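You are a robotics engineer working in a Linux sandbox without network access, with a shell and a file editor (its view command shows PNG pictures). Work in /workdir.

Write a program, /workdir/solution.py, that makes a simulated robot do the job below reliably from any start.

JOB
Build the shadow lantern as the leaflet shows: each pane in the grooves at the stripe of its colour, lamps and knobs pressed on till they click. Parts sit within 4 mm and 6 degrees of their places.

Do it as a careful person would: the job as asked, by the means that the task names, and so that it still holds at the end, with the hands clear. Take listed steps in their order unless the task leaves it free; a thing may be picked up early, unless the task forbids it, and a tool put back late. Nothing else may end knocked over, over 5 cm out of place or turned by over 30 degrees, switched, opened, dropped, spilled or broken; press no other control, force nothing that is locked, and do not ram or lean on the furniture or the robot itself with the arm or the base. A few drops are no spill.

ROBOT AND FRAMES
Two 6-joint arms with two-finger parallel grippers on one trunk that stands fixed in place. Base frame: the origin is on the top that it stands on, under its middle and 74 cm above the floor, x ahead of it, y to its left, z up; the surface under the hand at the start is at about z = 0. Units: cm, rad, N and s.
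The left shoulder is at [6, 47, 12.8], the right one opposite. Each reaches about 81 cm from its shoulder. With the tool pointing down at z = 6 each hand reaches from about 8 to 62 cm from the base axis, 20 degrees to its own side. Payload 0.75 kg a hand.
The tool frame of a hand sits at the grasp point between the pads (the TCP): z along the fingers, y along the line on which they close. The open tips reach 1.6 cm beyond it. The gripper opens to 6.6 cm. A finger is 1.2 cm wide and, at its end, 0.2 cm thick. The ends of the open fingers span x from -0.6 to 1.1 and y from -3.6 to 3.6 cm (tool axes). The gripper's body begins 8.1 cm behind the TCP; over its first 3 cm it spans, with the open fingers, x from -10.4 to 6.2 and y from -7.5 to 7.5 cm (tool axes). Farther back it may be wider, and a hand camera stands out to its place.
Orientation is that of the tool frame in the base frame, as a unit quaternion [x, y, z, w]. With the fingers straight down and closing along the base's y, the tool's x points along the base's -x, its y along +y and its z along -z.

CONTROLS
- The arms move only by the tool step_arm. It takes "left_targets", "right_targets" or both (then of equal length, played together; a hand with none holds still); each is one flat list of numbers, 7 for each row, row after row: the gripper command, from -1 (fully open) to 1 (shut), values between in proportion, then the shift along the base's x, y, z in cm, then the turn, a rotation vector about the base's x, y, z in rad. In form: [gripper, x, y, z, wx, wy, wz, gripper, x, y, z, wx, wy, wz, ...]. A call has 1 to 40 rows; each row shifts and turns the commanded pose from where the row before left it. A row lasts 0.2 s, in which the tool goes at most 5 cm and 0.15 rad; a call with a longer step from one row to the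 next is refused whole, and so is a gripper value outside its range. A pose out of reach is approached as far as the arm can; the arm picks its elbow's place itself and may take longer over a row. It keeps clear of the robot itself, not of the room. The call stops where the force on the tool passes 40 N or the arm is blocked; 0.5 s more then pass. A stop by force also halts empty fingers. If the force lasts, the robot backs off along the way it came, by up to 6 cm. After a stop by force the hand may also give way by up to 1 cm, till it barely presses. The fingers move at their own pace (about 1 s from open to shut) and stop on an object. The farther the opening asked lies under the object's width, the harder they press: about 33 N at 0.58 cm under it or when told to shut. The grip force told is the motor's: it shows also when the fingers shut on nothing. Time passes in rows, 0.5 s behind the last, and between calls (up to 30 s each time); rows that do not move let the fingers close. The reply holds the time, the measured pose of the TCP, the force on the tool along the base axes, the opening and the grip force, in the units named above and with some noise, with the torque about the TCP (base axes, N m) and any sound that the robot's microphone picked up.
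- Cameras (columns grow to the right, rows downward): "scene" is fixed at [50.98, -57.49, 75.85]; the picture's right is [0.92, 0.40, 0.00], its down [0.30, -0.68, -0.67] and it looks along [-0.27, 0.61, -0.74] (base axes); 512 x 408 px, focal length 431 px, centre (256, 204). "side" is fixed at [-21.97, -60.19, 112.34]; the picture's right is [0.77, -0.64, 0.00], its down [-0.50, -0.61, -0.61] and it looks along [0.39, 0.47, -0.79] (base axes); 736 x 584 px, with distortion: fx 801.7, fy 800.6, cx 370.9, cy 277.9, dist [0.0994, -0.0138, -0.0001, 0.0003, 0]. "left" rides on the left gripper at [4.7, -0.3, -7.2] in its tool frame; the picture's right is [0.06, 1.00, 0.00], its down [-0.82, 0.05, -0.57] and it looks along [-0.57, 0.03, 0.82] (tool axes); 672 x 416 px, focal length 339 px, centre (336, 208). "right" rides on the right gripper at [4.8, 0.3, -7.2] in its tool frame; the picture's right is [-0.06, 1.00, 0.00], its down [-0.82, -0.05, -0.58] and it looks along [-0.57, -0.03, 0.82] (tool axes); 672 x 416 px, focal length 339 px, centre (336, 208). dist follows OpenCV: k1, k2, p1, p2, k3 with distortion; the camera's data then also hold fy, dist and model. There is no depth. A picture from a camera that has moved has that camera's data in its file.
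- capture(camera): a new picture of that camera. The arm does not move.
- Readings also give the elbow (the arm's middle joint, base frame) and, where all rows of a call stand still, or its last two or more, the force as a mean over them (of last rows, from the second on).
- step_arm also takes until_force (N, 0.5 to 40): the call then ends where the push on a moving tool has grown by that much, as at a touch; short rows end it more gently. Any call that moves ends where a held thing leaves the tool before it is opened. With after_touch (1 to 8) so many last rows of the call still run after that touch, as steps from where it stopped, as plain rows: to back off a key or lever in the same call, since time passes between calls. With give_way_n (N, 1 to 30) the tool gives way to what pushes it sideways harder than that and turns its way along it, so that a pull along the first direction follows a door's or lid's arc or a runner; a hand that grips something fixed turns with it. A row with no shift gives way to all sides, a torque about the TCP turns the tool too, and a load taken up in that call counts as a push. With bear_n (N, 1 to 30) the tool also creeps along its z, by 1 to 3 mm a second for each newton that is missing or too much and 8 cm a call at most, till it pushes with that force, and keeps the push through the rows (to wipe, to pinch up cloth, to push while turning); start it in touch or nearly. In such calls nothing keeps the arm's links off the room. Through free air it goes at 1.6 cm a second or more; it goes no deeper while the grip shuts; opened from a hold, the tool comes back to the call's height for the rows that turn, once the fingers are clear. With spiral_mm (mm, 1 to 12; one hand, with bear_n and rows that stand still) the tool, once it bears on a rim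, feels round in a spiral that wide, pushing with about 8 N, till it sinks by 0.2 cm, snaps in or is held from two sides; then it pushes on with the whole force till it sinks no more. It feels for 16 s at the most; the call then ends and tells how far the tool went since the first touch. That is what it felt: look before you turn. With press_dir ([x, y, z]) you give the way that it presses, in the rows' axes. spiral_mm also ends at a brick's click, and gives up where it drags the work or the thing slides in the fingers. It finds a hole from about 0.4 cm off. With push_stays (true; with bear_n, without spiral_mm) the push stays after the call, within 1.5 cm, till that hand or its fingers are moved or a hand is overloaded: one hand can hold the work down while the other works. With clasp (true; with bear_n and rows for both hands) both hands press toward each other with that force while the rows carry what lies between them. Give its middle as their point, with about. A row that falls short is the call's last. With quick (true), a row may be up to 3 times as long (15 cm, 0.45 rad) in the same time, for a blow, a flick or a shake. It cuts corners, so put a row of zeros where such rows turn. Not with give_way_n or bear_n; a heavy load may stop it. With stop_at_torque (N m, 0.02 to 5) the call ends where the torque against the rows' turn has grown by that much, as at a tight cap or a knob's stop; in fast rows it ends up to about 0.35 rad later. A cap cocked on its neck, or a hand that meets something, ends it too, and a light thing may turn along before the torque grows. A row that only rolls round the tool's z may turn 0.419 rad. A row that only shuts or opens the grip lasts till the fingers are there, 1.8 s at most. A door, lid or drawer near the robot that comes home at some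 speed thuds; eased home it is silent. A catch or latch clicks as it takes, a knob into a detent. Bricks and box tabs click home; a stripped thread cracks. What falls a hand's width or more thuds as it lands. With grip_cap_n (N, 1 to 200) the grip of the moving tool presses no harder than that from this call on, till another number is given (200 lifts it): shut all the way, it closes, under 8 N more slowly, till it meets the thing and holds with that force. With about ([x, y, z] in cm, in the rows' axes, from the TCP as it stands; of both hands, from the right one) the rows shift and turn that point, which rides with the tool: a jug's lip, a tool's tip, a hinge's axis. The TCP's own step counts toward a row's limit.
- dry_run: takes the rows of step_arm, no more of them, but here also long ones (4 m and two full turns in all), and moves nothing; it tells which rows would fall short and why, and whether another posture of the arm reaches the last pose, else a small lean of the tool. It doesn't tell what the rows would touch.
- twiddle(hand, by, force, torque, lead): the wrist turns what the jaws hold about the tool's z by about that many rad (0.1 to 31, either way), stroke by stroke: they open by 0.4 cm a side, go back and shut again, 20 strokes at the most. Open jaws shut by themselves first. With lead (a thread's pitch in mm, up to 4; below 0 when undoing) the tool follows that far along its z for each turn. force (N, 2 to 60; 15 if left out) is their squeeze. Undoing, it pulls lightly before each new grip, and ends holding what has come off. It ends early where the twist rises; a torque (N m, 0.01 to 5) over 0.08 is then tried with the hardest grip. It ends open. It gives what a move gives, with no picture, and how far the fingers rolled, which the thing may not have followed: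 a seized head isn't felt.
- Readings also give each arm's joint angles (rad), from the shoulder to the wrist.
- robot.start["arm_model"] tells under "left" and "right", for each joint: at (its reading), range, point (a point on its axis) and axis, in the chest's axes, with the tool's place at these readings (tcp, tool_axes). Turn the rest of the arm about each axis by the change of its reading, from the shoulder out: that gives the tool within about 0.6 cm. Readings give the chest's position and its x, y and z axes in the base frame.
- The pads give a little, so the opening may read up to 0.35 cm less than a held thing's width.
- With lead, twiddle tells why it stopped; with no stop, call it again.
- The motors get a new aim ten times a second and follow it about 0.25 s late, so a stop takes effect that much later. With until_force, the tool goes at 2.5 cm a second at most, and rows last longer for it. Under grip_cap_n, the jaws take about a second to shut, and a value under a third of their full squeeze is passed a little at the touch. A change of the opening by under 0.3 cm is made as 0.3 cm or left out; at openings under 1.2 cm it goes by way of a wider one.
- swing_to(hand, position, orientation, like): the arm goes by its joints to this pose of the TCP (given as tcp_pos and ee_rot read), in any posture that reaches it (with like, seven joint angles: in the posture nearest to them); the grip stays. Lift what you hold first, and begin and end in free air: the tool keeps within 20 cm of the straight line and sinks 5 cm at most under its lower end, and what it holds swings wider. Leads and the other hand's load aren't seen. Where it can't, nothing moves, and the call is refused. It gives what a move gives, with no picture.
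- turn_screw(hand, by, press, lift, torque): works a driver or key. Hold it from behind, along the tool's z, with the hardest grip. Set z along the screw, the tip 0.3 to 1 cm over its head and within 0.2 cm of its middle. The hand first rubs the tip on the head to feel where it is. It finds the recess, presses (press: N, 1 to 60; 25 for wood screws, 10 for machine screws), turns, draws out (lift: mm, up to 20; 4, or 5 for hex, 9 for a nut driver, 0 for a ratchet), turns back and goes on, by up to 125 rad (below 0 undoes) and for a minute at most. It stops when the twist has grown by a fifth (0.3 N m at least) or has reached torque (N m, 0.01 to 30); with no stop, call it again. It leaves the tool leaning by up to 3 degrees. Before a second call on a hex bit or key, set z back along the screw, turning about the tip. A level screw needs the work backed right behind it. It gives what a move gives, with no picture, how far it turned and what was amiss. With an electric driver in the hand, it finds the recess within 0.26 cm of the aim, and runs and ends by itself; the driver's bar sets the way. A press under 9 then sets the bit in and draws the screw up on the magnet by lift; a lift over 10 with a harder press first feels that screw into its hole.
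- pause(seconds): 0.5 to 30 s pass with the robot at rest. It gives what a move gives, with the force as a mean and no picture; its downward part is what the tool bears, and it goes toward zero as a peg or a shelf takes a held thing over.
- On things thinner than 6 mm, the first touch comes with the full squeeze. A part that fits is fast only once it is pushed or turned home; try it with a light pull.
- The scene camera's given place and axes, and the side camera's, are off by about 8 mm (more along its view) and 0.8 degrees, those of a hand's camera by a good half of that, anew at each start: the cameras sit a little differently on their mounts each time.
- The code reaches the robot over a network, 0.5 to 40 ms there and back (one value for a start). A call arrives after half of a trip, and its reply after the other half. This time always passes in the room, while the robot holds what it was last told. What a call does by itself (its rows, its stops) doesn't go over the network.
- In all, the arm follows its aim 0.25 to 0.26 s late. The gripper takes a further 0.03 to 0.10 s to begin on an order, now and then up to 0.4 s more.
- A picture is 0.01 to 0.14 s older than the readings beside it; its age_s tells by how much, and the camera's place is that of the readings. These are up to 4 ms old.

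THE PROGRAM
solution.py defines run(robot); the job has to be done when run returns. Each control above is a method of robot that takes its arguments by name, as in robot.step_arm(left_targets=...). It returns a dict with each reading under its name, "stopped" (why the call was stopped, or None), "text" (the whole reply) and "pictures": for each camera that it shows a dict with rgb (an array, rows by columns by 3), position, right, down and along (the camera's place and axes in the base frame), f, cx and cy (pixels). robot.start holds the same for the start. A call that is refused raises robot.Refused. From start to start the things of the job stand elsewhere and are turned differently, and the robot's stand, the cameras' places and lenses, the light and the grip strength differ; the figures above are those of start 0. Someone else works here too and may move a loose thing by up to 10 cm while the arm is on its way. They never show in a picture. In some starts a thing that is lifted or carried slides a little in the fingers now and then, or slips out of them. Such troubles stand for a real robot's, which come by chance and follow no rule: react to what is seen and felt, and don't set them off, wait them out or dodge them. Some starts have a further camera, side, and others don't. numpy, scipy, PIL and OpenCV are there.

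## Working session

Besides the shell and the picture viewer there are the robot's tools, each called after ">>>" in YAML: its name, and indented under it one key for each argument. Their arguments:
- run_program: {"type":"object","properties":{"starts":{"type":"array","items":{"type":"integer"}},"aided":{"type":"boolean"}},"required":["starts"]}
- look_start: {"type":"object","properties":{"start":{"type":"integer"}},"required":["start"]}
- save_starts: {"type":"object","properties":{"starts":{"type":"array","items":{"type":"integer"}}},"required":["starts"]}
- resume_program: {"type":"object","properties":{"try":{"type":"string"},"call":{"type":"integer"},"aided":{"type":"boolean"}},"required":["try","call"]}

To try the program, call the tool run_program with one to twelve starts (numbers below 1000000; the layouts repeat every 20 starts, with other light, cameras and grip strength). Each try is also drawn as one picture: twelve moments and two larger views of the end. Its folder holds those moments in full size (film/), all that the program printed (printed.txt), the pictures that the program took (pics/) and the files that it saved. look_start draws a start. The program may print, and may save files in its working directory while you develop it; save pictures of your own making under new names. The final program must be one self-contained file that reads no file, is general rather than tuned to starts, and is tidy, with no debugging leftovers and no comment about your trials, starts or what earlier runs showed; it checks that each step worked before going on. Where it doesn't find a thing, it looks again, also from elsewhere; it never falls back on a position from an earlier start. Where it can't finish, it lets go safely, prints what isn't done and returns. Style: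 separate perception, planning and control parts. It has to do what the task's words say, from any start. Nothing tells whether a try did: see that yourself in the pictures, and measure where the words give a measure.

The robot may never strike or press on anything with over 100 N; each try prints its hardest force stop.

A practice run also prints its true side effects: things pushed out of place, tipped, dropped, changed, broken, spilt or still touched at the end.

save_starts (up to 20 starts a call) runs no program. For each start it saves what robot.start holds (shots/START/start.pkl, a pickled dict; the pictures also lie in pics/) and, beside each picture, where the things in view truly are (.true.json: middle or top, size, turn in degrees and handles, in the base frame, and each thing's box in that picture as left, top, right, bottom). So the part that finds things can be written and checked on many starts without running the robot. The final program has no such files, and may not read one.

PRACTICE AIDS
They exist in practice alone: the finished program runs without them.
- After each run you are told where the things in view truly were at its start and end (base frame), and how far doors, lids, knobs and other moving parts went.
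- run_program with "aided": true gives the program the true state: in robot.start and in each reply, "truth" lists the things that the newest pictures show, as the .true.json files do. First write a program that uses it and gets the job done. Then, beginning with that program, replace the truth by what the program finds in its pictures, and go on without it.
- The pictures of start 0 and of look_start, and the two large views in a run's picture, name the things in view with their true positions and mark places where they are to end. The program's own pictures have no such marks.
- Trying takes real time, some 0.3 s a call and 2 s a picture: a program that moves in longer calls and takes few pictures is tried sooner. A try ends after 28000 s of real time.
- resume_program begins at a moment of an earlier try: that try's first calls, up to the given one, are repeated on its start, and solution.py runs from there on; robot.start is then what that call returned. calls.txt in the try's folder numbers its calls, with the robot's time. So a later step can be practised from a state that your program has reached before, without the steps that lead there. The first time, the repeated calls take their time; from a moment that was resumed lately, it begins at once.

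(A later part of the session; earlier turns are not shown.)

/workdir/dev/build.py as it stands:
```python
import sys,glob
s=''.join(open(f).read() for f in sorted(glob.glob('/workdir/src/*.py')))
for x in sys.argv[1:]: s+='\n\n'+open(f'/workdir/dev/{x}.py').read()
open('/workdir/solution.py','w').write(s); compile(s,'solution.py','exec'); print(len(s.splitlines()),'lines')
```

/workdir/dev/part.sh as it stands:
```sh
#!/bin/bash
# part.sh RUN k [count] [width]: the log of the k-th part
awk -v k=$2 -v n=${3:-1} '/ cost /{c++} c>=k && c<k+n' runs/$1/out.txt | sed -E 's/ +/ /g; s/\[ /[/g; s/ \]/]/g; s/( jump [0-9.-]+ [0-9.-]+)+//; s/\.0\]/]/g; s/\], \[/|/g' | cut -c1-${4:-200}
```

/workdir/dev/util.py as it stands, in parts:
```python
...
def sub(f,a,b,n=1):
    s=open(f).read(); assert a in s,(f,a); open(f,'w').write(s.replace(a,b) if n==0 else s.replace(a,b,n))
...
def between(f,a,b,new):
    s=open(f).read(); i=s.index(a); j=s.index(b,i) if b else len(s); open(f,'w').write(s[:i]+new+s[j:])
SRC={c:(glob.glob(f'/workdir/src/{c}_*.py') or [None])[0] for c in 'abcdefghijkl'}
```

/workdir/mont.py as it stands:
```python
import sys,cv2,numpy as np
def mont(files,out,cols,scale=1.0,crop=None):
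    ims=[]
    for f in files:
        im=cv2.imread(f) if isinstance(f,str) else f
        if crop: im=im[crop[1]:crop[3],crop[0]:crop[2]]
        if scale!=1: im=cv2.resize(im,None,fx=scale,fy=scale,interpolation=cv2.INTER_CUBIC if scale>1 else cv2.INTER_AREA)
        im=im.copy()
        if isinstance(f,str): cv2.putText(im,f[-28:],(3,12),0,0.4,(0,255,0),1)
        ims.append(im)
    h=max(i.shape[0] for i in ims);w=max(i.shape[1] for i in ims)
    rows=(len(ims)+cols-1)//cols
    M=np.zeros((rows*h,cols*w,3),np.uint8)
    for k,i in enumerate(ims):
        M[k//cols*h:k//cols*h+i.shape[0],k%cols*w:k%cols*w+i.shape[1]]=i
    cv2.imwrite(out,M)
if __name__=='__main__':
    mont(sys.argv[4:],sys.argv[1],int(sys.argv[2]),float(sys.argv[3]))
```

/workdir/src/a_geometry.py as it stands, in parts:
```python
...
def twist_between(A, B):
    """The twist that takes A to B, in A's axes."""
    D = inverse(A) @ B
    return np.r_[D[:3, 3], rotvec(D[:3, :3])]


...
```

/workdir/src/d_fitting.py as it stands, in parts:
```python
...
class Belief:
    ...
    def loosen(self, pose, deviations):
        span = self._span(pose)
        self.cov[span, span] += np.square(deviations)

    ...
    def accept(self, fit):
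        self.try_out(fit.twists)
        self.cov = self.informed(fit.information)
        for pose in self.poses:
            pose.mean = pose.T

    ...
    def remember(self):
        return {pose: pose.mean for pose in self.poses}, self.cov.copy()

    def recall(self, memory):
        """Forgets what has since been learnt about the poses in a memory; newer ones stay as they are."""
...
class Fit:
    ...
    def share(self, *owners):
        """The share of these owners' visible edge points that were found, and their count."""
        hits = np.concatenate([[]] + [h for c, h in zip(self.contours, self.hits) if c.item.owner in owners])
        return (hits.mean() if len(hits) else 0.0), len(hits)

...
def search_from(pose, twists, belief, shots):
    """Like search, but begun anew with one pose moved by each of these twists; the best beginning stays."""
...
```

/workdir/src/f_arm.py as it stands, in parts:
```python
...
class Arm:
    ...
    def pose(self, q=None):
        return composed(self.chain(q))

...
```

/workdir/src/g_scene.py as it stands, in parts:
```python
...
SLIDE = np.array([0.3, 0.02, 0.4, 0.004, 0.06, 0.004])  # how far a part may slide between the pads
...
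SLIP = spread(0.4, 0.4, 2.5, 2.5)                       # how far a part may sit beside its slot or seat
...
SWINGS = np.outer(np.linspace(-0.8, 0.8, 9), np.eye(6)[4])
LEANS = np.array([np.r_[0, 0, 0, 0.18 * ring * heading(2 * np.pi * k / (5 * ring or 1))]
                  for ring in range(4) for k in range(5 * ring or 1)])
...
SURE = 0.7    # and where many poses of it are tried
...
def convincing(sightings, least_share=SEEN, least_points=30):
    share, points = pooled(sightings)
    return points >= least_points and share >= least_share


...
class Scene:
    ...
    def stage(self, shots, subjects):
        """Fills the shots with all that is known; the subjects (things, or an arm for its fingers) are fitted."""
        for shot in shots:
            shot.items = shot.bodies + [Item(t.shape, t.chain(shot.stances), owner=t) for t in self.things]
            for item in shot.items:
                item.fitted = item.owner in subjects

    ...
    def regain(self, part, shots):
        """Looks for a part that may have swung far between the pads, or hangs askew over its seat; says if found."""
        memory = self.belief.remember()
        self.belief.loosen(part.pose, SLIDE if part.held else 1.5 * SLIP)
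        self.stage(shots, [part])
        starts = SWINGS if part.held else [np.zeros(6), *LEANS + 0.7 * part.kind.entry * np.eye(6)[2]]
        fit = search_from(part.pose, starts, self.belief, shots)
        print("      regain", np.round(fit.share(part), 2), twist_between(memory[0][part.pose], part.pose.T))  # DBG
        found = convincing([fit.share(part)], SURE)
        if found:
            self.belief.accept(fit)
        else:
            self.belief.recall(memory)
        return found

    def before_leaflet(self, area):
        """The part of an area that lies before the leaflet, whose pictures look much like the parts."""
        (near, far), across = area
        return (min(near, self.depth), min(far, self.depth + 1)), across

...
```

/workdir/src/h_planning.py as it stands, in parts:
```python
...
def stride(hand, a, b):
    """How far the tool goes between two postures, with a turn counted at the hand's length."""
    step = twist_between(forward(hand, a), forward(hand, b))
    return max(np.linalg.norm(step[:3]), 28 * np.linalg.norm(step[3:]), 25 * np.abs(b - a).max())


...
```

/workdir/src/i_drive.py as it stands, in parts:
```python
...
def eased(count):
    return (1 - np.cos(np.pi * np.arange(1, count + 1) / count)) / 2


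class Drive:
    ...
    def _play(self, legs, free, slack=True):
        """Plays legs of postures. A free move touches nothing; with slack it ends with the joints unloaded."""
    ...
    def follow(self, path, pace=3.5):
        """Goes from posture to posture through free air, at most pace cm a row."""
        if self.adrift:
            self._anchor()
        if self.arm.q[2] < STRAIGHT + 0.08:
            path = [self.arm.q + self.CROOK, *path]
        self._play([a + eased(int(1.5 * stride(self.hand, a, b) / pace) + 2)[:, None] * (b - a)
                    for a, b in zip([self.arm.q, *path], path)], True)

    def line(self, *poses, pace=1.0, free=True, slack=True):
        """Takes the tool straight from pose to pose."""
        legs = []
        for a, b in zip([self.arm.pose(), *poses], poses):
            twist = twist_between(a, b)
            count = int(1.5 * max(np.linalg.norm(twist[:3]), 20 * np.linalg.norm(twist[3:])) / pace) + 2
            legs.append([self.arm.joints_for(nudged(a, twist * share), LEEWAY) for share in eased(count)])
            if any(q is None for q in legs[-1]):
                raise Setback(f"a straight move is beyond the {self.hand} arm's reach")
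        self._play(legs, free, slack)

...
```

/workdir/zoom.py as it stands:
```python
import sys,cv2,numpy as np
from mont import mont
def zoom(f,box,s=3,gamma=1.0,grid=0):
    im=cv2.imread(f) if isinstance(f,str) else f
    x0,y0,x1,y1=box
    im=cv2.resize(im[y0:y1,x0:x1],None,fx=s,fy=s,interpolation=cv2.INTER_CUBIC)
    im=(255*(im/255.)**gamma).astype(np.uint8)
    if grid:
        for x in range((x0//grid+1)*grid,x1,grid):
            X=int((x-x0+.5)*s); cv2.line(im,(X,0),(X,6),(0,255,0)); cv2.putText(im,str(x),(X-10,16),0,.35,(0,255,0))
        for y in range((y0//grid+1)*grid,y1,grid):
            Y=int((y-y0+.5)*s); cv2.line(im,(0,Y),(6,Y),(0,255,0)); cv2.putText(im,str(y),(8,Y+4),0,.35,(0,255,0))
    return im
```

```bash
cd /workdir; cat src/j_survey.py src/l_job.py
```

```text
# ======================================================================================
# Control 2: looking around
# ======================================================================================

# Viewpoints as (swing, tilt, distance); the swing is outward for positive values.
BASE_VIEWS = [(0, 5, 34), (50, 22, 37), (-35, 8, 34), (80, 5, 33), (0, 25, 38), (25, 12, 35)]
TRAY_VIEWS = {  # each with its target
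    "right": [((20, -24, 2), 20, 5, 32), ((16, -32, 2), 30, 0, 32), ((30, -32, 2), -45, 10, 33),
              ((35, -22, 4), 45, 10, 32), ((26, -22, 2), -50, 10, 33)],
    "left": [((22, 26, 2), 0, 5, 32), ((16, 32, 2), 30, 0, 32), ((18, 24, 2), -60, 0, 35),
             ((24, 16, 2), 45, 10, 33), ((37, 20, 4), 45, 15, 34), ((34, 18, 3), -30, 10, 33)]}
CLOSE_VIEWS = [(25, 15, 27), (-25, 15, 27), (0, 30, 32), (50, 30, 32)]
REST_VIEWS = [(0, 28, 43), (20, 25, 43), (0, 20, 45), (40, 20, 45)]
PARKED = np.array([0.3, -0.7, 2.0, 0, 1.3, 0])
STANDS = (PANE_RACK, POST_RACK, SPINDLE_BLOCK)
LOOSE = {DRUM: 1, FRAME: 1, WHEEL: 1, LAMP: 2, KNOB: 4}


class Surveyor:
    """Moves the cameras about to find the base and the parts."""

    def __init__(self, robot):
        self.scene = Scene(robot)
        arms = list(self.scene.arms.values())
        self.drives = {arm: Drive(robot, arm, arms) for arm in arms}

    def try_going(self, arm, q):
        """Takes an arm to a posture if there is a free way; says whether there was one."""
        path = Space(self.scene, arm).route(q)
        if path and np.abs(q - arm.q).max() > 0.01:
            arm.trail += [arm.q, *path[:-1]]
            self.drives[arm].follow(path)
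        if not path: print("  no way", arm.hand, arm.q, q)  # DBG
        return bool(path)

    def go(self, arm, q):
        if not self.try_going(arm, q):
            raise Setback(f"the {arm.hand} arm has no free way")

    def face(self, arm, target, views):
        """Brings the camera to the first of these viewpoints that is free; says whether there was one."""
        space, outward = Space(self.scene, arm), -np.sign(SHOULDERS[arm.hand][1])
        for swing, tilt, distance in views:
            q = viewpoint(arm, np.array(target, float), outward * swing, tilt, distance)
            if q is not None and space.clearance(q) >= ROOM and self.try_going(arm, q):
                return True
        return False

    def site(self):
        base = self.scene.base
        return base.middle if base else np.append(np.mean(AREAS["base"], 1), DECK)

    def rest(self, arm):
        """Draws an arm back to its own side, from where it overlooks the base."""
        if not self.face(arm, self.site(), REST_VIEWS):
            raise Setback(f"the {arm.hand} arm cannot draw back")

    def park(self, arm):
        """Draws an arm so far out that the other one can work on its side."""
        self.go(arm, PARKED * (np.sign(-SHOULDERS[arm.hand][1]), 1, 1, 1, 1, 1))

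    def sight(self, arms, thing):
        """Looks for a thing, with what it stands on or bears, about where it was; gives the sighting."""
        scene, root = self.scene, thing.parent or thing
        group = [root] + scene.on(root)
        scene.belief.loosen(root.pose, spread(0.15, 0.03, 0.2, 0.6))
        for member in group[1:] if root is not scene.base else ():
            scene.belief.loosen(member.pose, spread(0.03, 0.02, 0.4, 0.4))
        jumps = [{root.pose: SHOVE}] if thing is root else [{thing.pose: SLIP}, {root.pose: SHOVE}]
        found = scene.study([scene.photograph(arm) for arm in arms], group, partial(search_with_jumps, jumps))
        print("  spot", *[arm.hand for arm in arms], thing.kind.name, [np.round(v, 2).tolist() for v in found.values()], thing.middle)  # DBG
        if thing is root:
            return pooled(found.values())
        sighting = found.pop(thing)
        borne_out = convincing(found.values()) if root is scene.base else not refuting(found.values())
        return sighting if borne_out else (0.0, 0)

    def inspect(self, arms, thing, *sightings):
        """Looks for a thing at its known place from one side after another, till all sightings together are sure."""
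        bar = (CLEAR, 55) if thing.loose else (SEEN, 30)
        for arm, view in itertools.product(arms, CLOSE_VIEWS):
            if not convincing(sightings, *bar) and self.face(arm, thing.middle, [view]):
                sightings += (self.sight([arm], thing),)
        return convincing(sightings, *bar)

    def close_ups(self, arm, thing, count):
        views = (view for view in CLOSE_VIEWS if self.face(arm, thing.middle, [view]))
        return [self.scene.photograph(arm) for _ in itertools.islice(views, count)]

    def verify(self, arm, thing):
        """Says whether a thing is at its known place; of a small part it also learns how it stands or lies."""
        return self.scene.resolve(thing, self.close_ups(arm, thing, 3)) if thing.small else self.inspect([arm], thing)

    def nearer_first(self, thing):
        return sorted(self.drives, key=lambda arm: np.linalg.norm(thing.middle - SHOULDERS[arm.hand]))

    def overlook(self, arm, places):
        """Shots of these places from high up, each from two sides."""
        return [self.scene.photograph(arm) for swing, tilt in ((25, 8), (-25, 18)) for place in places
                if self.face(arm, place, [(swing, tilt, 35), (0, tilt + 10, 40), (2 * swing, 0, 33)])]

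    def seek(self, thing, arms):
        """Searches ever wider around its last place for a thing that is no longer there."""
        scene, place = self.scene, thing.middle * (1, 1, 0)
        scene.surveyed = False
        try:
            for reach, arm in itertools.product((12, 20), arms):
                way = reach * heading(bearing(arm, place))
                shots = self.overlook(arm, [place + share * way for share in (-0.6, 0, 0.6)])
                found = any(scene.relocate(thing, double, shots + self.overlook(arm, [double.middle]))
                            for double in scene.guesses(thing, shots, reach)[:3])
                self.rest(arm)
                if found:
                    return True
            return False
        finally:
            scene.surveyed = True

    def calibrate(self, arm):
        """Learns the arm's errors from the base and the fingers as its camera sees them."""
        scene, sightings, method = self.scene, 0, partial(search_from, arm.mount, MOUNT_DEPTHS)
        for view in BASE_VIEWS:
            if sightings < 3 and self.face(arm, self.site(), [view]):
                shots = [scene.photograph(arm)]
                found = scene.study(shots, [arm], method)  # DBG
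                print(arm.hand, "fingers", np.round(found[arm], 2), twist_between(arm.nominal_mount, arm.mount.T))  # DBG
                if found[arm][0] >= SEEN:  # ALT if scene.study(shots, [arm], method)[arm][0] >= SEEN:
                    method = Fit
                if scene.base is None:
                    sightings += scene.find_base(shots) is not None
                else:
                    found = scene.study(shots, [scene.base], search)[scene.base]
                    print(arm.hand, "base", np.round(found, 2))  # DBG
                    sightings += found[0] >= SEEN
        if sightings < 2:
            raise Setback(f"the {arm.hand} camera does not find the base")

    def missing(self, arm):
        kinds = [thing.kind for thing in self.scene.things]
        lacking = {kind: count - kinds.count(kind) for kind, count in {**dict.fromkeys(STANDS, 1), **LOOSE}.items()}
        return {kind: count for kind, count in lacking.items() if kind.hand == arm.hand and count > 0}

    def scan(self, arm):
        """Looks over the arm's side, again from elsewhere while something is missing."""
        scene, shots, area = self.scene, [], AREAS[arm.hand]
        for turn in (0, 30, -25):
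            if not self.missing(arm):
                break
            shots = shots[-6:] + [scene.photograph(arm) for target, swing, tilt, distance in TRAY_VIEWS[arm.hand]
                                  if self.face(arm, target, [(swing + turn, tilt, distance), (turn, 5, distance + 2)])]
            for kind, count in self.missing(arm).items():
                if kind in STANDS:
                    scene.find_stand(kind, shots, area)
                else:
                    scene.find(kind, shots, scene.before_leaflet(area), count)

    def survey(self):
        scene = self.scene
        for hand in ("right", "left"):
            arm = scene.arms[hand]
            self.rest(scene.other(arm))
            self.calibrate(arm)
            self.scan(arm)
        scene.surveyed = True


# ======================================================================================
# The job: the leaflet's steps, and what to do after a setback
# ======================================================================================

ATTEMPTS = 6


def persist(step, recover, failure):
    """Tries a step, and again after a recovery whenever there is a setback."""
    for attempt in range(ATTEMPTS):
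        try:
            if attempt:
                recover()
            return step()
        except Setback as setback:
            print(f"Setback: {setback}.")
            print("!!", setback, "call", CALLS())  # DBG
    raise Setback(failure)


class Builder(Fitter):
    """Works through the leaflet."""

    def __init__(self, robot):
        super().__init__(robot)
        self.plan, self.seated, self.memory = None, [], None

    def agenda(self):
        """The seats in the leaflet's order; within a step, the far ones first."""
        base = self.scene.base.T
        return [task for step in LEAFLET for task in
                sorted(step, key=lambda task: -np.linalg.norm((base @ task[1])[:3, 3] - SHOULDERS[task[0].hand]))]

    def unseated(self, kind):
        return [thing for thing in self.scene.things if thing.kind is kind and thing not in self.seated]

    def fetch(self, kind, seat):
        """Takes up a part for a seat; one that sits amiss on the base goes before those in store."""
        self.plan, parts = None, self.unseated(kind)
        if not parts:
            raise Setback(f"no {kind.name} has been found")
        self.plan = plan_move(self.scene, [part for part in parts if part.mounted] or parts, seat)
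        print(kind.name, self.plan.arm.hand, "tilt %.0f cost %.1f" % (np.degrees(np.arccos(-self.plan.pinch[2, 2])), self.plan.cost), seat[:3, 3])  # DBG
        self.make_room(self.plan)
        self.take(self.plan)

    def install(self, kind, seat):
        self.memory = self.scene.belief.remember()
        if not (self.plan and (self.plan.part.held or self.plan.fulfilled)):
            self.fetch(kind, seat)
        if self.plan.part.held:
            self.seat(self.plan)
        self.confirm(self.plan)
        self.seated.append(self.plan.part)
        self.plan = None

    def note_fall(self, plan):
        """Enters a part that has left the fingers where it most likely came down."""
        scene, part = self.scene, plan.part
        place, doubt = part.middle * (1, 1, 0), 0.6 * part.unrest
        if np.linalg.norm((part.T - plan.origin)[:2, 3]) < 2:
            scene.put(part, plan.origin, doubt)
        elif np.linalg.norm((part.T - mouth(scene, plan))[:2, 3]) < 2:
            scene.put(part, plan.seat, doubt * (0.4, 0.4, 1.5, 0.5, 0.5, 1), scene.base)
        else:
            scene.put(part, upright(*place[:2], TRAY / 2, yaw_of(part.T)), doubt)

    def rise(self, plan):
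        """Draws the working hand out of whatever it is at, with the part if it still holds that."""
        scene, arm, part = self.scene, plan.arm, plan.part
        self.drives[arm].relax()
        if part.held and not self.gripping(plan):
            self.note_fall(plan)
        if part.held:
            rise = part.kind.clear - part.kind.entry + self.depth(plan) - 0.4
            near = np.linalg.norm((part.T - mouth(scene, plan))[:2, 3]) < 3
            rise = max(rise if near else plan.origin[2, 3] + plan.lift - part.T[2, 3], 0.5)
            inward = -heading(bearing(arm, part.middle))
            ways = (shifted(arm.pose(), rise * (UP + share * inward)) for share in (0, 0.3, 0.8))
            self.drives[arm].line(arm.pose(self.reach(arm, *ways)), pace=0.7, free=False)
        elif Space(scene, arm).clearance(arm.q) < ROOM:
            self.drives[arm].fingers(max(arm.gap, part.kind.release))
            self.back_off(arm)

    def put_back(self, plan):
        """Sets the held part down where it was taken."""
        arm, drive, part = plan.arm, self.drives[plan.arm], plan.part
        places = [plan.origin @ inverse(grip) for grip in (part.on_parent, plan.grip)]
        tool = arm.pose(self.reach(arm, *places))
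        self.go(arm, self.reach(arm, shifted(tool, (plan.lift + 1) * UP)))
        for rise in np.arange(plan.lift, -0.6, -0.3):
            drive.line(shifted(tool, rise * UP), pace=0.5, free=False, slack=False)
            if arm.pose()[2, 3] > tool[2, 3] + rise + 0.35:
                break
        self.let_go(plan)
        self.scene.put(part, plan.origin, spread(0.25, 0.1, 1, 3))
        self.back_off(arm)

    def track_down(self, thing, arms):
        """Makes sure where a thing is, at its known place or elsewhere; says whether it was found."""
        found = self.verify(arms[0], thing)
        if thing.mounted and not (found and thing.sits_right):
            found |= self.scene.regain(thing, self.close_ups(arms[0], thing, 2))
        if not found:
            found = self.seek(thing, arms)
            if found and thing.small:
                self.verify(arms[0], thing)
        self.rest(arms[0])
        return found

    def regroup(self, kind):
        """After a setback: draws the arms back and makes sure of the base and of the part."""
        scene, plan = self.scene, self.plan
        if plan:
            self.rise(plan)
        free = [arm for arm in self.nearer_first(scene.base) if not scene.on(arm)]
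        for arm in sorted(self.drives, key=lambda arm: plan is not None and arm is plan.arm):
            self.rest(arm)
        for arm in free:
            self.drives[arm].fingers(OPEN)
        scene.belief.recall(self.memory)
        for arm in self.drives:
            arm.wander(3)
        if not self.track_down(scene.base, free):
            raise Setback("the base is nowhere to be seen")
        self.sight([scene.other(free[0])], scene.base)
        if plan and plan.part.held:
            scene.belief.loosen(plan.part.pose, SLIDE)
            self.look(plan, [plan.arm], [plan.part])
            if not (kind in LOOSE and plan.askew):
                return
            self.put_back(plan)
        parts = [plan.part] if plan else self.unseated(kind)
        for thing in [part.parent for part in parts if part.parent and not part.mounted][:1] + parts:
            if not self.track_down(thing, self.nearer_first(thing)):
                if thing.kind not in LOOSE or thing.mounted:
                    raise Setback(f"the {thing.kind.name} is nowhere to be seen")
                scene.forget(thing)
                self.plan = None
        for arm in filter(self.missing, self.drives):
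            self.scan(arm)
            self.rest(arm)

    def release(self):
        if self.plan:
            self.rise(self.plan)
            if self.plan.part.held:
                self.put_back(self.plan)

    def stand_down(self):
        """Lets go of what is still held and takes the hands clear."""
        for step in [self.release, *(partial(self.rest, arm) for arm in self.drives)] * 2:
            try:
                step()
            except Setback as setback:
                print(f"Setback: {setback}.")

    def build(self):
        try:
            persist(self.survey, self.stand_down, "the kit could not be surveyed")
            for kind, seat in self.agenda():
                persist(partial(self.install, kind, seat), partial(self.regroup, kind),
                        f"the {kind.name} could not be seated")
        except Setback as setback:
            left = [kind.name for step in LEAFLET for kind, _ in step]
            for part in self.seated:
                left.remove(part.kind.name)
            print(f"Not finished: {setback}. Still to be seated: {', '.join(left)}.")
        else:
            print("The lantern is built.")
        self.stand_down()


def run(robot):
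    Builder(robot).build()
```

```bash
cd /workdir; cat src/k_builder.py; cat dev/util.py; cat dev/q14.py
```

```text
# ======================================================================================
# Control 3: taking a part and seating it
# ======================================================================================

PECKS = (4, 6, 10)  # how often a part is lowered after each measurement from new sides


class Fitter(Surveyor):
    """Carries out a plan, step by step; a step that fails raises a Setback."""

    def reach(self, arm, *poses):
        """The posture for the first of these poses that is within reach."""
        postures = (arm.joints_for(T, leeway) for leeway in (0, LEEWAY) for T in poses)
        q = next((q for q in postures if q is not None), None)
        if q is None:
            raise Setback(f"a pose is beyond the {arm.hand} arm's reach")
        return q

    def make_room(self, plan):
        """Takes the idle arm out of the way; the working one goes first where it hems that one in."""
        idle = self.scene.other(plan.arm)
        withdraw = self.park if idle is self.nearer_first(plan.part)[0] else self.rest
        try:
            withdraw(idle)
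        except Setback:
            self.rest(plan.arm)
            withdraw(idle)
        if idle.gap < OPEN - 0.3:
            self.drives[idle].fingers(OPEN)

    def gripping(self, plan):
        kind = plan.part.kind
        return max(0.1, 0.6 * kind.width - 0.2) < plan.arm.gap < kind.width + 0.35

    def line_up(self, plan):
        """Brings the open hand before the part, anew if that turns out to stand elsewhere."""
        arm, part, axis, seen = plan.arm, plan.part, plan.part.T[:3, 2], False
        for _ in range(3):
            self.go(arm, self.reach(arm, backed(plan.grasp(), 6)))
            self.drives[arm].fingers(part.kind.opening)
            expected = inverse(arm.pose()) @ part.T
            if self.sight([arm], part)[0] < (CLEAR if part.small else SEEN) and not seen:
                if not self.verify(arm, part) or part.T[:3, 2] @ axis < 0.9:
                    break
            elif np.linalg.norm((arm.pose() @ expected - part.T)[:2, 3]) < 0.8:
                return
            else: print("  line up again", (arm.pose() @ expected - part.T)[:3, 3])  # DBG
            seen = True
        raise Setback(f"the {part.kind.name} is not where it was")

    def take(self, plan):
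        arm, kind, drive = plan.arm, plan.part.kind, self.drives[plan.arm]
        self.line_up(plan)
        self.approach(arm, backed(plan.grasp(), 2.5))
        for rise in (0, 0.25):
            drive.line(shifted(plan.grasp(), rise * UP), pace=0.8)
            print("  grasp error", twist_between(plan.grasp(), arm.pose()), end="")  # DBG
            drive.fingers(0, kind.squeeze)
            print("  gap", arm.gap, "error", twist_between(plan.grasp(), arm.pose()))  # DBG
            if self.gripping(plan):
                self.grasped(plan)
                return drive.line(shifted(arm.pose(), plan.lift * UP), free=False)
            if arm.gap < kind.width:
                break
            drive.fingers(kind.opening)
        raise Setback(f"the fingers missed the {kind.name}")

    def approach(self, arm, T):
        """Takes the tool straight to a pose, again till it comes to rest there."""
        for within in (0.25, 0.35, 0.5):
            self.drives[arm].line(T)
            if np.linalg.norm((arm.pose() - T)[:3, 3]) < within:
                return
        raise Setback(f"the {arm.hand} hand is held up on its way")

    def grasped(self, plan):
        """Enters the part as held: the pads centre it, and along them it stays as it was."""
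        plan.taken = plan.arm.q, inverse(plan.arm.pose()) @ plan.part.T @ upright(yaw=plan.turn)
        slip = inverse(plan.arm.pose()) @ plan.grasp() @ rigid(None, PINCH)
        slip = rigid(rot_y(rotvec(slip[:3, :3])[1]), slip[:3, 3] * (1, 0, 1))
        self.scene.put(plan.part, slip, plan.part.kind.grip_doubt, plan.arm, inverse(plan.pinch))

    def held_at(self, plan, rise):
        """The tool's pose with the part that far over the mouth of its seat."""
        return mouth(self.scene, plan, rise) @ inverse(plan.part.on_parent)

    def depth(self, plan):
        tip = plan.part.kind.tip * UP
        return (apply(mouth(self.scene, plan), tip) - apply(plan.part.T, tip))[2]

    def subjects(self, plan):
        return [plan.part, self.scene.base] + hosts_of(self.scene, plan.part.kind, plan.seat)

    def look(self, plan, arms, subjects=None):
        """Measures the held part, which may have slid, and what it goes onto; gives their sightings."""
        scene, part = self.scene, plan.part
        if not self.gripping(plan):
            raise Setback(f"the {part.kind.name} has left the fingers")
        shots, subjects = [scene.photograph(arm) for arm in arms], subjects or self.subjects(plan)
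        astray = {} if plan.arm in arms else plan.arm.doubts(3)  # from outside, an arm's error looks like a slide
        jumps = [{part.pose: SLIDE, **astray}, {scene.base.pose: SHOVE}]
        found = scene.study(shots, subjects, partial(search_with_jumps, jumps))
        if found[part][0] < SEEN and found[part][1] > 60 and scene.regain(part, shots):
            found[part] = SEEN, found[part][1]
        print("  look", *[arm.hand for arm in arms], [np.round(v, 2).tolist() for v in found.values()], "doubt %.3f" % misgiving(scene, plan), "grip", twist_between(rigid(None, PINCH), part.pose.T), "off", self.off(plan))  # DBG
        surroundings = [sighting for subject, sighting in found.items() if subject is not part]
        if refuting(surroundings) and not convincing([self.sight(self.drives, scene.base)]):
            raise Setback("the base is not where it was")
        return found

    def bring(self, plan):
        scene, arm, kind = self.scene, plan.arm, plan.part.kind
        if refuting([self.sight([scene.other(arm)], scene.base)]):
            raise Setback("the base is not where it was")
        self.go(arm, self.reach(arm, *(self.held_at(plan, kind.clear - kind.entry + more) for more in (0.5, 0, -0.4))))
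        scene.belief.loosen(plan.part.pose, 0.5 * kind.grip_doubt)
        scene.belief.loosen(scene.base.pose, spread(0.05, 0, 0, 0.3))
        self.look(plan, [arm])
        self.drives[arm].line(self.held_at(plan, kind.perch))

    def observe(self, plan):
        """Measures the held part against its seat with both hands' cameras, from as many sides as help."""
        scene, observer, part = self.scene, self.scene.other(plan.arm), plan.part
        looks = [self.look(plan, [plan.arm])]
        for count in range(3):
            doubt = misgiving(scene, plan)
            if count and doubt < 0.03:
                break
            ranked = ranked_views(scene, plan, self.subjects(plan))
            views = [q for hope, q in ranked if hope < 0.85 * doubt or not count]
            views.sort(key=lambda q: any(np.abs(q - used).max() < 0.25 for used in plan.views))
            if not any(self.try_going(observer, q) for q in views[:6]):
                break
            plan.views.append(observer.q)
            looks.append(self.look(plan, [observer]))
        seen = {subject for found in looks for subject, (share, _) in found.items() if share >= SEEN}
        if part not in seen or len(seen) < 2 or refuting(found[part] for found in looks):
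            raise Setback(f"the {part.kind.name} is not seen over its seat")

    def unsettle(self, plan, much=1.0):
        """Allows for touches, which may have shifted the held part, its hosts and the base."""
        belief = self.scene.belief
        belief.loosen(plan.part.pose, much * plan.part.kind.grip_doubt * (0.5, 0.2, 0.5, 0.4, 0.8, 0.4))
        belief.loosen(self.scene.base.pose, much * spread(0.04, 0, 0, 0.25))
        for host in self.subjects(plan)[2:]:
            belief.loosen(host.pose, much * spread(0.015, 0, 0.2, 0.7))

    def keep_in_sight(self, plan, subjects=None):
        if self.look(plan, self.drives, subjects)[plan.part][0] < SEEN:
            raise Setback(f"the {plan.part.kind.name} is no longer seen in the fingers")

    def look_again(self, plan):
        self.unsettle(plan)
        self.keep_in_sight(plan)

    def hover(self, plan, offset, rise=0.35, within=0.1):
        """Brings the part down to a spot over the mouth of its seat, again till it comes to rest there."""
        high, low = (shifted(self.held_at(plan, rise + more), offset) for more in (0.55, 0))
        tip = apply(plan.part.on_parent, plan.part.kind.tip * UP)
        for count in range(5):
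            self.drives[plan.arm].line(*[high] * int(-self.depth(plan) < rise + 0.35), low, pace=0.5, slack=False)
            miss = apply(plan.arm.pose(), tip) - apply(low, tip)
            print("    hover", (10 * miss).round(1), end="")  # DBG
            if np.linalg.norm(miss * (1, 1, 0.4)) < within + 0.02 * count:
                break
        print()  # DBG

    def caught(self, plan):
        """Whether the held part has swung or slid, as a wide one does unfelt where it is held up."""
        kind, before = plan.part.kind, plan.part.pose.T
        self.keep_in_sight(plan, [plan.part])
        slip = np.abs(twist_between(before, plan.part.pose.T))
        return slip[4] > max(0.04, 0.3 / (kind.lever + kind.width / 2)) or slip[2] > 0.3

    def sink(self, plan, offset):
        """Lowers the part in short steps till something bears it; gives how far it then is over its seat."""
        arm, drive, entry, borne = plan.arm, self.drives[plan.arm], plan.part.kind.entry, False
        unladen, depth = arm.force[2], self.depth(plan)
        goal = depth
        while not borne and depth < entry:
            goal = max(0.22, goal + 0.15, min(depth + np.clip(0.6 * depth, 0.3, 1.0), entry + 0.25))
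            drive.line(shifted(self.held_at(plan, -goal), offset), pace=0.5, free=False, slack=False)
            before, depth = depth, self.depth(plan)
            pressing = arm.force[2] > unladen + 3.5 and (depth < 0.2 or depth < before + 0.08)
            borne = goal - depth > (0.12 if pressing else 0.35 if depth < 0.2 else 0.62)
            print("      sink %.2f" % goal, self.off(plan), "F %.1f" % (arm.force[2] - unladen))  # DBG
            if plan.part.kind.wide and before < 0.5 <= depth and self.caught(plan):
                return entry
            if 1 < depth < entry - 2.5 and goal - depth < 0.25:
                drive.learn()
        return entry - depth

    def peck(self, plan, pecks):
        """Lowers the part in a widening pattern, with a fresh look now and then; says whether it went home."""
        kind, drive, jammed = plan.part.kind, self.drives[plan.arm], False
        if kind.perch > 2:
            self.hover(plan, np.zeros(3), kind.perch - 0.4, 0.18)
        for count in range(pecks):
            if jammed or count and count % (2 if kind.lever > 3 else 3) == 0:
                drive.line(self.held_at(plan, 1.0), pace=0.5, free=not jammed)
                self.look_again(plan)
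            offset = 0.06 * np.sqrt(max(0, count - 1)) * heading(2.4 * (count + pecks))
            print("   peck", count, (10 * offset[:2]).round(1), end="")  # DBG
            self.hover(plan, offset)
            left = self.sink(plan, offset)
            jammed = kind.home < left < kind.entry - 0.35
            if jammed:
                drive.relax()
                self.look_again(plan)
                left = self.sink(plan, 0 * offset)
            if left < kind.home:
                return True
            if kind.steady and plan.askew:
                raise Setback(f"the {kind.name} has slid in the fingers")
        return False

    def insert(self, plan):
        """Measures and pecks in rounds till the part is down at its seat."""
        for pecks in PECKS:
            self.observe(plan)
            mark(self, plan, "over")  # DBG
            if self.peck(plan, pecks):
                return
            self.drives[plan.arm].line(self.held_at(plan, plan.part.kind.perch), pace=0.5, free=False)
            self.unsettle(plan, 2)
            plan.arm.wander(1)
        raise Setback(f"the {plan.part.kind.name} does not find its seat")

    def press(self, plan):
        """Pushes harder and harder till the part clicks."""
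        arm, drive, posture = plan.arm, self.drives[plan.arm], plan.arm.q
        foot = (forward(arm.hand, posture) @ plan.part.on_parent)[:3, 3]
        for force in range(10, plan.part.kind.press + 1, 5):
            drive.push(posture, foot, force)
            print("    push", force, self.off(plan), "F", arm.force)  # DBG
            if any(word in sound for sound in drive.sounds for word in ("snap", "click")):
                plan.clicked = True
                return
        raise Setback(f"the {plan.part.kind.name} does not click")

    def let_go(self, plan):
        """Opens wide: the hand may spring aside once it is free, and a finger that rubs would lift the part."""
        drive = self.drives[plan.arm]
        drive.relax()
        drive.fingers(widest_release(self.scene, plan))

    def back_off(self, arm):
        """Draws the open fingers off a part, and then as far back as the arm reaches."""
        near, *far = (backed(arm.pose(), way) for way in (2, 5, 4, 3))
        self.drives[arm].line(near, pace=0.6)
        self.drives[arm].line(next((T for T in far if arm.joints_for(T, LEEWAY) is not None), near))

    def seat(self, plan):
        """Brings the held part to its seat and leaves it there."""
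        self.bring(plan)
        self.drives[plan.arm].sounds.clear()
        self.insert(plan)
        if plan.part.kind.press:
            self.press(plan)
        self.let_go(plan)
        self.presume_seated(plan)
        self.back_off(plan.arm)

    def presume_seated(self, plan):
        """Enters the part at its seat, for the cameras to bear out or to correct."""
        self.scene.put(plan.part, plan.seat, spread(0.04, 0.15, 0.2, 2 * bool(plan.part.kind.period)), self.scene.base)

    def confirm(self, plan):
        """Checks with both cameras that the part sits where it should."""
        part = plan.part
        sighting = self.sight(self.drives, part)
        print("  confirm", np.round(sighting, 2), twist_between(plan.seat, part.on_parent))  # DBG
        if not self.inspect([plan.arm, self.scene.other(plan.arm)], part, sighting):
            raise Setback(f"the {part.kind.name} is not seen at its seat")
        if not part.sits_right:
            self.presume_seated(plan)  # so that the next look, from elsewhere, judges afresh
            raise Setback(f"the {part.kind.name} does not seem to sit right")
        mark(self, plan, "done")  # DBG

    def off(self, plan):  # DBG
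        tip, M, T = plan.part.kind.tip * UP, mouth(self.scene, plan), plan.part.T  # DBG
        return np.r_[10 * (apply(T, tip) - apply(M, tip)), 1000 * rotvec(T[:3, :3] @ M[:3, :3].T)].round(1)  # DBG
import sys,glob,json,pickle,re,os
import numpy as np, cv2
np.set_printoptions(linewidth=200,suppress=True,precision=3)
sys.path[:0]=['/workdir/dev','/workdir']
from mont import mont
from zoom import zoom
def load_src(g,upto='z'):
    for f in sorted(glob.glob('/workdir/src/*.py')):
        if os.path.basename(f)[0]<=upto: exec(compile(open(f).read(),f,'exec'),g)
def picfile(f):
    j=json.load(open(f[:-4]+'.json')); j['rgb']=cv2.imread(f)[...,::-1]; return j
def camT(p):
    R=np.array([p['right'],p['down'],p['along']]).T; u,_,v=np.linalg.svd(R); T=np.eye(4); T[:3,:3]=u@v; T[:3,3]=p['position']; return T
def sub(f,a,b,n=1):
    s=open(f).read(); assert a in s,(f,a); open(f,'w').write(s.replace(a,b) if n==0 else s.replace(a,b,n))
def overlay(shot,fit,s=2,box=None,gamma=.7,hull=False):
    im=cv2.resize(shot.rgb[...,::-1].astype(np.uint8),None,fx=s,fy=s,interpolation=cv2.INTER_CUBIC); im=(255*(im/255.)**gamma).astype(np.uint8)
    for c in (fit.contours if hasattr(fit,'contours') else fit):
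        if c.shot is not shot: continue
        T=shot.placed[c.item]; px=shot.pixels(c.points@T[:3,:3].T+T[:3,3])
        for u,h in zip(px,c.hits()):
            cv2.circle(im,(int((u[0]+.5)*s*8-4),int((u[1]+.5)*s*8-4)),7,(0,255,0) if h>.3 else (255,0,255),-1,cv2.LINE_AA,3)
    if box is not None: im=im[max(0,int(box[1]*s)):int(box[3]*s),max(0,int(box[0]*s)):int(box[2]*s)]
    return im
class Replay:
    """serves a logged try: exact=True call by call, else the readings just before each next picture"""
    Refused=Exception
    def __init__(s,run,exact=False,first=0):
        s.dir=glob.glob(f'/workdir/runs/{run}')[0]; s.start,s.log=pickle.load(open(s.dir+'/log.pkl','rb')); s.k=first; s.exact=exact
        s.files=sorted(f for f in glob.glob(s.dir+'/pics/*.png') if not os.path.basename(f).startswith('000_')); s.files.sort(key=lambda f:int(os.path.basename(f).split('_')[0]))
        caps=[i for i,e in enumerate(s.log) if e[1]=='capture']; s.file=dict(zip(caps,s.files[len(s.files)-len(caps):])); s.truth=s.start.get('truth')
    def nextcap(s):
        while s.log[s.k][1]!='capture': s.k+=1
    def step_arm(s,**kw):
        if s.exact: s.k+=1; return s.log[s.k-1][3]
        j=s.k
        while j<len(s.log) and s.log[j][1]!='capture': j+=1
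        while s.log[j-1][1]=='capture': j-=1
        return s.log[j-1][3]
    def capture(s,camera):
        s.nextcap(); rep=s.log[s.k][3]; assert camera in rep['pictures'],('camera differs',s.k)
        p=dict(rep['pictures'][camera]); p['rgb']=cv2.imread(s.file[s.k])[...,::-1]; s.k+=1; s.lastfile=s.file[s.k-1]
        return dict(rep,pictures={camera:p})
def load_all(g):
    load_src(g); exec(compile(open('/workdir/dev/harness.py').read(),'harness','exec'),g)
def plot(panels,out='v/a.png',cols=3,W=440,H=340):
    """panels: list of (title,[(x,y,line),...])"""
    ims=[]; C=[(0,0,220),(220,0,0),(0,150,0),(0,150,220),(200,0,200),(0,0,0),(150,150,0)]
    for title,series in panels:
        im=np.full((H,W,3),255,np.uint8); X=np.concatenate([np.ravel(s[0]) for s in series]); Y=np.concatenate([np.ravel(s[1]) for s in series])
        lo=np.array([X.min(),Y.min()],float); hi=np.array([X.max(),Y.max()],float); m=(hi-lo)*.04+1e-9; lo-=m; hi+=m
        f=lambda x,y:(int(40+(x-lo[0])/(hi[0]-lo[0])*(W-45)),int(H-20-(y-lo[1])/(hi[1]-lo[1])*(H-35)))
        for k in (0,1):
            st=10**np.floor(np.log10((hi[k]-lo[k])/2.5)); st*=1 if (hi[k]-lo[k])/st<10 else 2 if (hi[k]-lo[k])/st<18 else 5
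            for v in np.arange(np.ceil(lo[k]/st),hi[k]/st)*st:
                a,b=(f(v,lo[1]),f(v,hi[1])) if k==0 else (f(lo[0],v),f(hi[0],v)); cv2.line(im,a,b,(225,225,225))
                cv2.putText(im,'%g'%round(v,6),(a[0]-10,H-5) if k==0 else (0,a[1]+4),0,.38,(0,0,0))
        for s,c in zip(series,C*9):
            P=[f(x,y) for x,y in zip(np.ravel(s[0]),np.ravel(s[1]))]
            for p in P: cv2.circle(im,p,2,c,-1)
            if len(s)>2 and s[2]:
                for p,q in zip(P,P[1:]): cv2.line(im,p,q,c,1,cv2.LINE_AA)
        cv2.putText(im,title,(45,12),0,.45,(0,0,0)); ims.append(im)
    mont(ims,out,cols)
def fused(rep,h,g):
    T=g['read_pose'](rep,h); j=np.delete(rep[h+'_joint angles'],2)*((-1,1,1,-1,1,-1) if h=='left' else 1); F=g['forward'](h,j); J=g['jacobian'](h,j,F[:3,3])
    w=np.array([100]*3+[1000]*3); r=np.r_[T[:3,3]-F[:3,3],g['rotvec'](T[:3,:3]@F[:3,:3].T)]
    A=J*w[:,None]; return j+np.linalg.solve(A.T@A+np.eye(6)/.00055**2,A.T@(r*w))
def between(f,a,b,new):
    s=open(f).read(); i=s.index(a); j=s.index(b,i) if b else len(s); open(f,'w').write(s[:i]+new+s[j:])
SRC={c:(glob.glob(f'/workdir/src/{c}_*.py') or [None])[0] for c in 'abcdefghijkl'}
from util import *
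import io,contextlib
load_all(globals())
exec(open('/workdir/dev/x_fault2.py').read().split('@experiment')[0],globals())
rb=Replay('058_start1113',exact=True); rb.first=0; rb.clock=0; _ROBOT[:]=[rb]; Replay.n=property(lambda s:s.k); Replay.swing_to=Replay.step_arm
def mark(*a): pass
rg=Scene.regain
def regain(s,part,shots):
    dump_state((job,part,shots),rb,'/tmp/regain.pkl'); b=part.pose.T; r=rg(s,part,shots); print(r,twist_between(b,part.pose.T),part.middle,[t.middle for t in s.on(s.base)],file=sys.stderr); os._exit(0)
Scene.regain=regain
job=Faulty2(rb)
with contextlib.redirect_stdout(io.StringIO()): job.build()
```

```bash
cd /workdir; cp -r src src_old10; cat > dev/q15.py <<'EOF'
from util import *
between(SRC['g'],'''        memory = self.belief.remember()
        self.belief.loosen(part.pose, SLIDE if part.held''','''    def before_leaflet''','''        memory, before = self.belief.remember(), part.pose.T
        self.belief.loosen(part.pose, SLIDE if part.held else 1.5 * SLIP)
        self.stage(shots, [part])
        starts = SWINGS if part.held else [np.zeros(6), *LEANS + 0.7 * part.kind.entry * np.eye(6)[2]]
        fit = search_from(part.pose, starts, self.belief, shots)
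        self.belief.accept(fit)
        print("      regain", np.round(fit.share(part), 2), twist_between(before, part.pose.T))  # DBG
        neighbour = np.linalg.norm(twist_between(before, part.pose.T)[:2]) > 1.3
        found = convincing([fit.share(part)], SURE) and not neighbour
        if not found:
            self.belief.recall(memory)
        return found

''')
sub(SRC['i'],'''        self._play([a + eased(int(1.5 * stride(self.hand, a, b) / pace) + 2)[:, None] * (b - a)
                    for a, b in zip([self.arm.q, *path], path)], True)
''','''        legs = []
        for a, b in zip([self.arm.q, *path], path):
            quarters = np.linspace(a, b, 5)
            length = 4 * max(stride(self.hand, *ends) for ends in zip(quarters, quarters[1:]))
            legs.append(a + eased(int(1.5 * length / pace) + 2)[:, None] * (b - a))
        self._play(legs, True)
''')
EOF
dev/p dev/q15.py; diff -r src src_old10; grep -h "regain" runs/05[0-8]_start*/out.txt 2>/dev/null | head -60; grep -h "regain" runs/04*_start*/out.txt 2>/dev/null | head -40
```

```text
diff -r src/g_scene.py src_old10/g_scene.py
175c175
<         memory, before = self.belief.remember(), part.pose.T
---
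>         memory = self.belief.remember()
180,184c180,184
<         self.belief.accept(fit)
<         print("      regain", np.round(fit.share(part), 2), twist_between(before, part.pose.T))  # DBG
<         neighbour = np.linalg.norm(twist_between(before, part.pose.T)[:2]) > 1.3
<         found = convincing([fit.share(part)], SURE) and not neighbour
<         if not found:
---
>         print("      regain", np.round(fit.share(part), 2), twist_between(memory[0][part.pose], part.pose.T))  # DBG
>         found = convincing([fit.share(part)], SURE)
>         if found:
>             self.belief.accept(fit)
>         else:
diff -r src/i_drive.py src_old10/i_drive.py
97,102c97,98
<         legs = []
<         for a, b in zip([self.arm.q, *path], path):
<             quarters = np.linspace(a, b, 5)
<             length = 4 * max(stride(self.hand, *ends) for ends in zip(quarters, quarters[1:]))
<             legs.append(a + eased(int(1.5 * length / pace) + 2)[:, None] * (b - a))
<         self._play(legs, True)
---
>         self._play([a + eased(int(1.5 * stride(self.hand, a, b) / pace) + 2)[:, None] * (b - a)
>                     for a, b in zip([self.arm.q, *path], path)], True)
      regain [ 0.48 71.  ] [ 0.     0.     0.7   -0.056  0.537 -0.   ]
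      regain [ 0.61 59.  ] [ 0.     0.     0.896 -0.437 -0.317 -0.   ]
      regain [ 0.56 60.  ] [ 0.     0.     0.896  0.493  0.22  -0.   ]
      regain [ 0.61 62.  ] [ 0.     0.     0.896 -0.291 -0.212  0.   ]
      regain [ 0.62 61.  ] [ 0.     0.     0.896  0.111  0.342 -0.   ]
      regain [ 0.58 62.  ] [ 0.     0.     0.896  0.111  0.342 -0.   ]
      regain [ 0.76 63.  ] [0.    0.    0.7   0.111 0.342 0.   ]
      regain [ 0.92 49.  ] [-0.     0.     0.7   -0.111 -0.342  0.   ]
      regain [ 0.38 62.  ] [ 0.     0.     0.7   -0.528 -0.112 -0.   ]
      regain [ 0.95 65.  ] [0.    0.    0.7   0.111 0.342 0.   ]
      regain [ 0.37 65.  ] [0.  0.  0.7 0.  0.  0. ]
      regain [ 0.37 68.  ] [ 0.     0.     0.7    0.361 -0.401  0.   ]
      regain [ 0.35 69.  ] [ 0.     0.     0.7    0.291 -0.212  0.   ]
      regain [ 0.39 68.  ] [ 0.     0.     0.7    0.361 -0.401  0.   ]
      regain [ 0.38 68.  ] [ 0.     0.     0.7    0.361 -0.401  0.   ]
      jump 9/11      regain [ 0.69 60.  ] [0. 0. 0. 0. 0. 0.]
```

```bash
cd /workdir; cat dev/harness.py; cat dev/x_exp.py; cat dev/ends.py; cat dev/brief.sh; nproc; df -h /workdir | tail -1
```

```text
# ---- development harness (appended to the program for practice runs only)
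import pickle as _pk, time as _time, traceback as _tb, sys as _sys, io as _io, os as _os
np.set_printoptions(linewidth=200, suppress=True, precision=3)
class Logged:
    def __init__(s, robot):
        s.r=robot; s.start=robot.start; s.Refused=robot.Refused; s.log=[]; s.n=0; s.first=0; s.clock=0; s.truth={}; s.note(robot.start)
    def note(s,rep):
        for t in rep.get('truth') or []: pass
        if rep.get('truth'): s.truth=rep['truth']
    def __getattr__(s,name):
        f=getattr(s.r,name)
        def call(**kw):
            rep=f(**kw); s.n+=1; s.note(rep); s.last=rep; s.clock=rep.get('clock',s.clock)
            r=dict(rep); r['pictures']={c:{k:v for k,v in p.items() if k!='rgb'} for c,p in (rep.get('pictures') or {}).items()}
            s.log.append((s.n,name,kw,r)); return rep
        return call
    def save(s):
        st=dict(s.start); st['pictures']={c:{k:v for k,v in p.items() if k!='rgb'} for c,p in (st.get('pictures') or {}).items()}
        _pk.dump((st,s.log),open('log.pkl','wb'))
def _consts():
    return {n:v for n,v in globals().items() if isinstance(v,(Kind,Stand,Shape,type)) and not n.startswith('_')}
def dump_state(obj,robot,name):
    ids={id(v):n for n,v in _consts().items() if not isinstance(v,type) or v.__module__==Kind.__module__}
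    class P(_pk.Pickler):
        def persistent_id(s,o):
            return 'robot' if o is robot else ids.get(id(o))
    with open(name,'wb') as f: P(f).dump(obj)
def load_state(name,robot):
    class U(_pk.Unpickler):
        def persistent_load(s,n): return robot if n=='robot' else globals().get(n,Builder)
    return U(open(name,'rb')).load()
_ROBOT=[]
def CALLS(): return _ROBOT[0].n if _ROBOT else 0
def extra(rep):
    import re
    return [l for l in rep['text'].split('\n') if not re.match(r'(left|right)(_| joints allow)|clock|chest|stops so far',l)]
def tr(robot,name,at=None):
    c=[t for t in robot.truth if name in t['name']]
    if at is not None: c=sorted(c,key=lambda t:np.linalg.norm(np.array(t['centre'])-at))[:1]
    return [(t['centre'],t['foot_top_z'],t['yaw'],t['tilt']) for t in c]
def experiment(body):
    def run(robot):
        robot=Logged(robot); _ROBOT[:]=[robot]; t=_time.time(); so=_sys.stdout; _sys.stdout=open('out.txt','w',buffering=1)
        try: body(robot)
        except Exception: print(_tb.format_exc())
        _sys.stdout=so; print('time',_time.time()-t); robot.save()
    return run
def mark(job,plan,what):
    robot=job.scene.robot; part=plan.part; n=robot.n+robot.first
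    print('  ==',what,'call',n,'clock',robot.clock,'true',tr(robot,part.kind.name.split()[-1],part.middle),'mine',part.middle,'base',[b[::2] for b in tr(robot,'base')],job.scene.base.T[:3,3],'drag',(1e3*job.drives[plan.arm].drag).round())
    dump_state((job,plan),robot,f's{n}.pkl')
def resumed(robot,run,call):
    robot.first=call; r=load_state(f'/workdir/runs/{run}/s{call}.pkl',robot); r[0].__class__=Builder; return r
def remaining(job):
    sc=job.scene
    return [(k,s) for k,s in job.agenda() if not any(t.kind is k and np.linalg.norm((t.on_parent-s)[:3,3])<1.5 for t in sc.on(sc.base))]
@experiment
def run(robot):
    print(_os.getcwd()); Builder(robot).build()
from util import *
ims=[]
for d in sorted(glob.glob(f'/workdir/runs/{sys.argv[1]}_*')):
    f=sorted(glob.glob(d+'/film/*.png'))[-1]; im=cv2.imread(f); h,w=im.shape[:2]
    im=cv2.resize(im[int(h*.14):int(h*.86),int(w*.2):int(w*.9)],(440,360),interpolation=cv2.INTER_CUBIC); cv2.putText(im,d[-3:],(5,20),0,.7,(255,255,255),2); ims.append(im)
mont(ims,'v/a.png',4)
#!/bin/bash
# brief.sh RUN k [count] [width]: the log of the k-th part, pecks folded to a line each
bash dev/part.sh $1 $2 ${3:-1} 400 | sed -E 's/ jump [0-9-]+\/[0-9]+//g; s/( hover \[[^]]*\])+//; s/ drag .*//; s/\|0.0, 0/|-/g; s/, /,/g; /^Setback/d; /head pan/d' | awk '/^ peck/{if(p)print p s; p=$0; s=""; next} /^ sink/{s=$0; next} {if(p){print p s; p=""; s=""} print}' | cut -c1-${4:-190}
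2
/dev/vda        252G   15G   68G  18% /
```

```bash
cd /workdir; dev/p dev/final.py; cp solution.py old/final_d.py; python3 dev/build.py harness x_exp
```

```text
2404 lines
undefined x top
undefined y top
undefined side top
undefined k top
undefined ring top
undefined lean top
undefined z top
unused local name genexpr
unused local around turned
unused local inward _detours
unused local side _waypoints
unused local chance _waypoints
unused local scale _waypoints
unused local spaces plans_for
unused local wide plans_for
unused local narrow plans_for
unused local retreat plan_move
unused local level mouth
unused local chain misgiving
unused local cov misgiving
unused local way seek
unused local kinds missing
unused local turn scan
long lines 0
2501 lines
```

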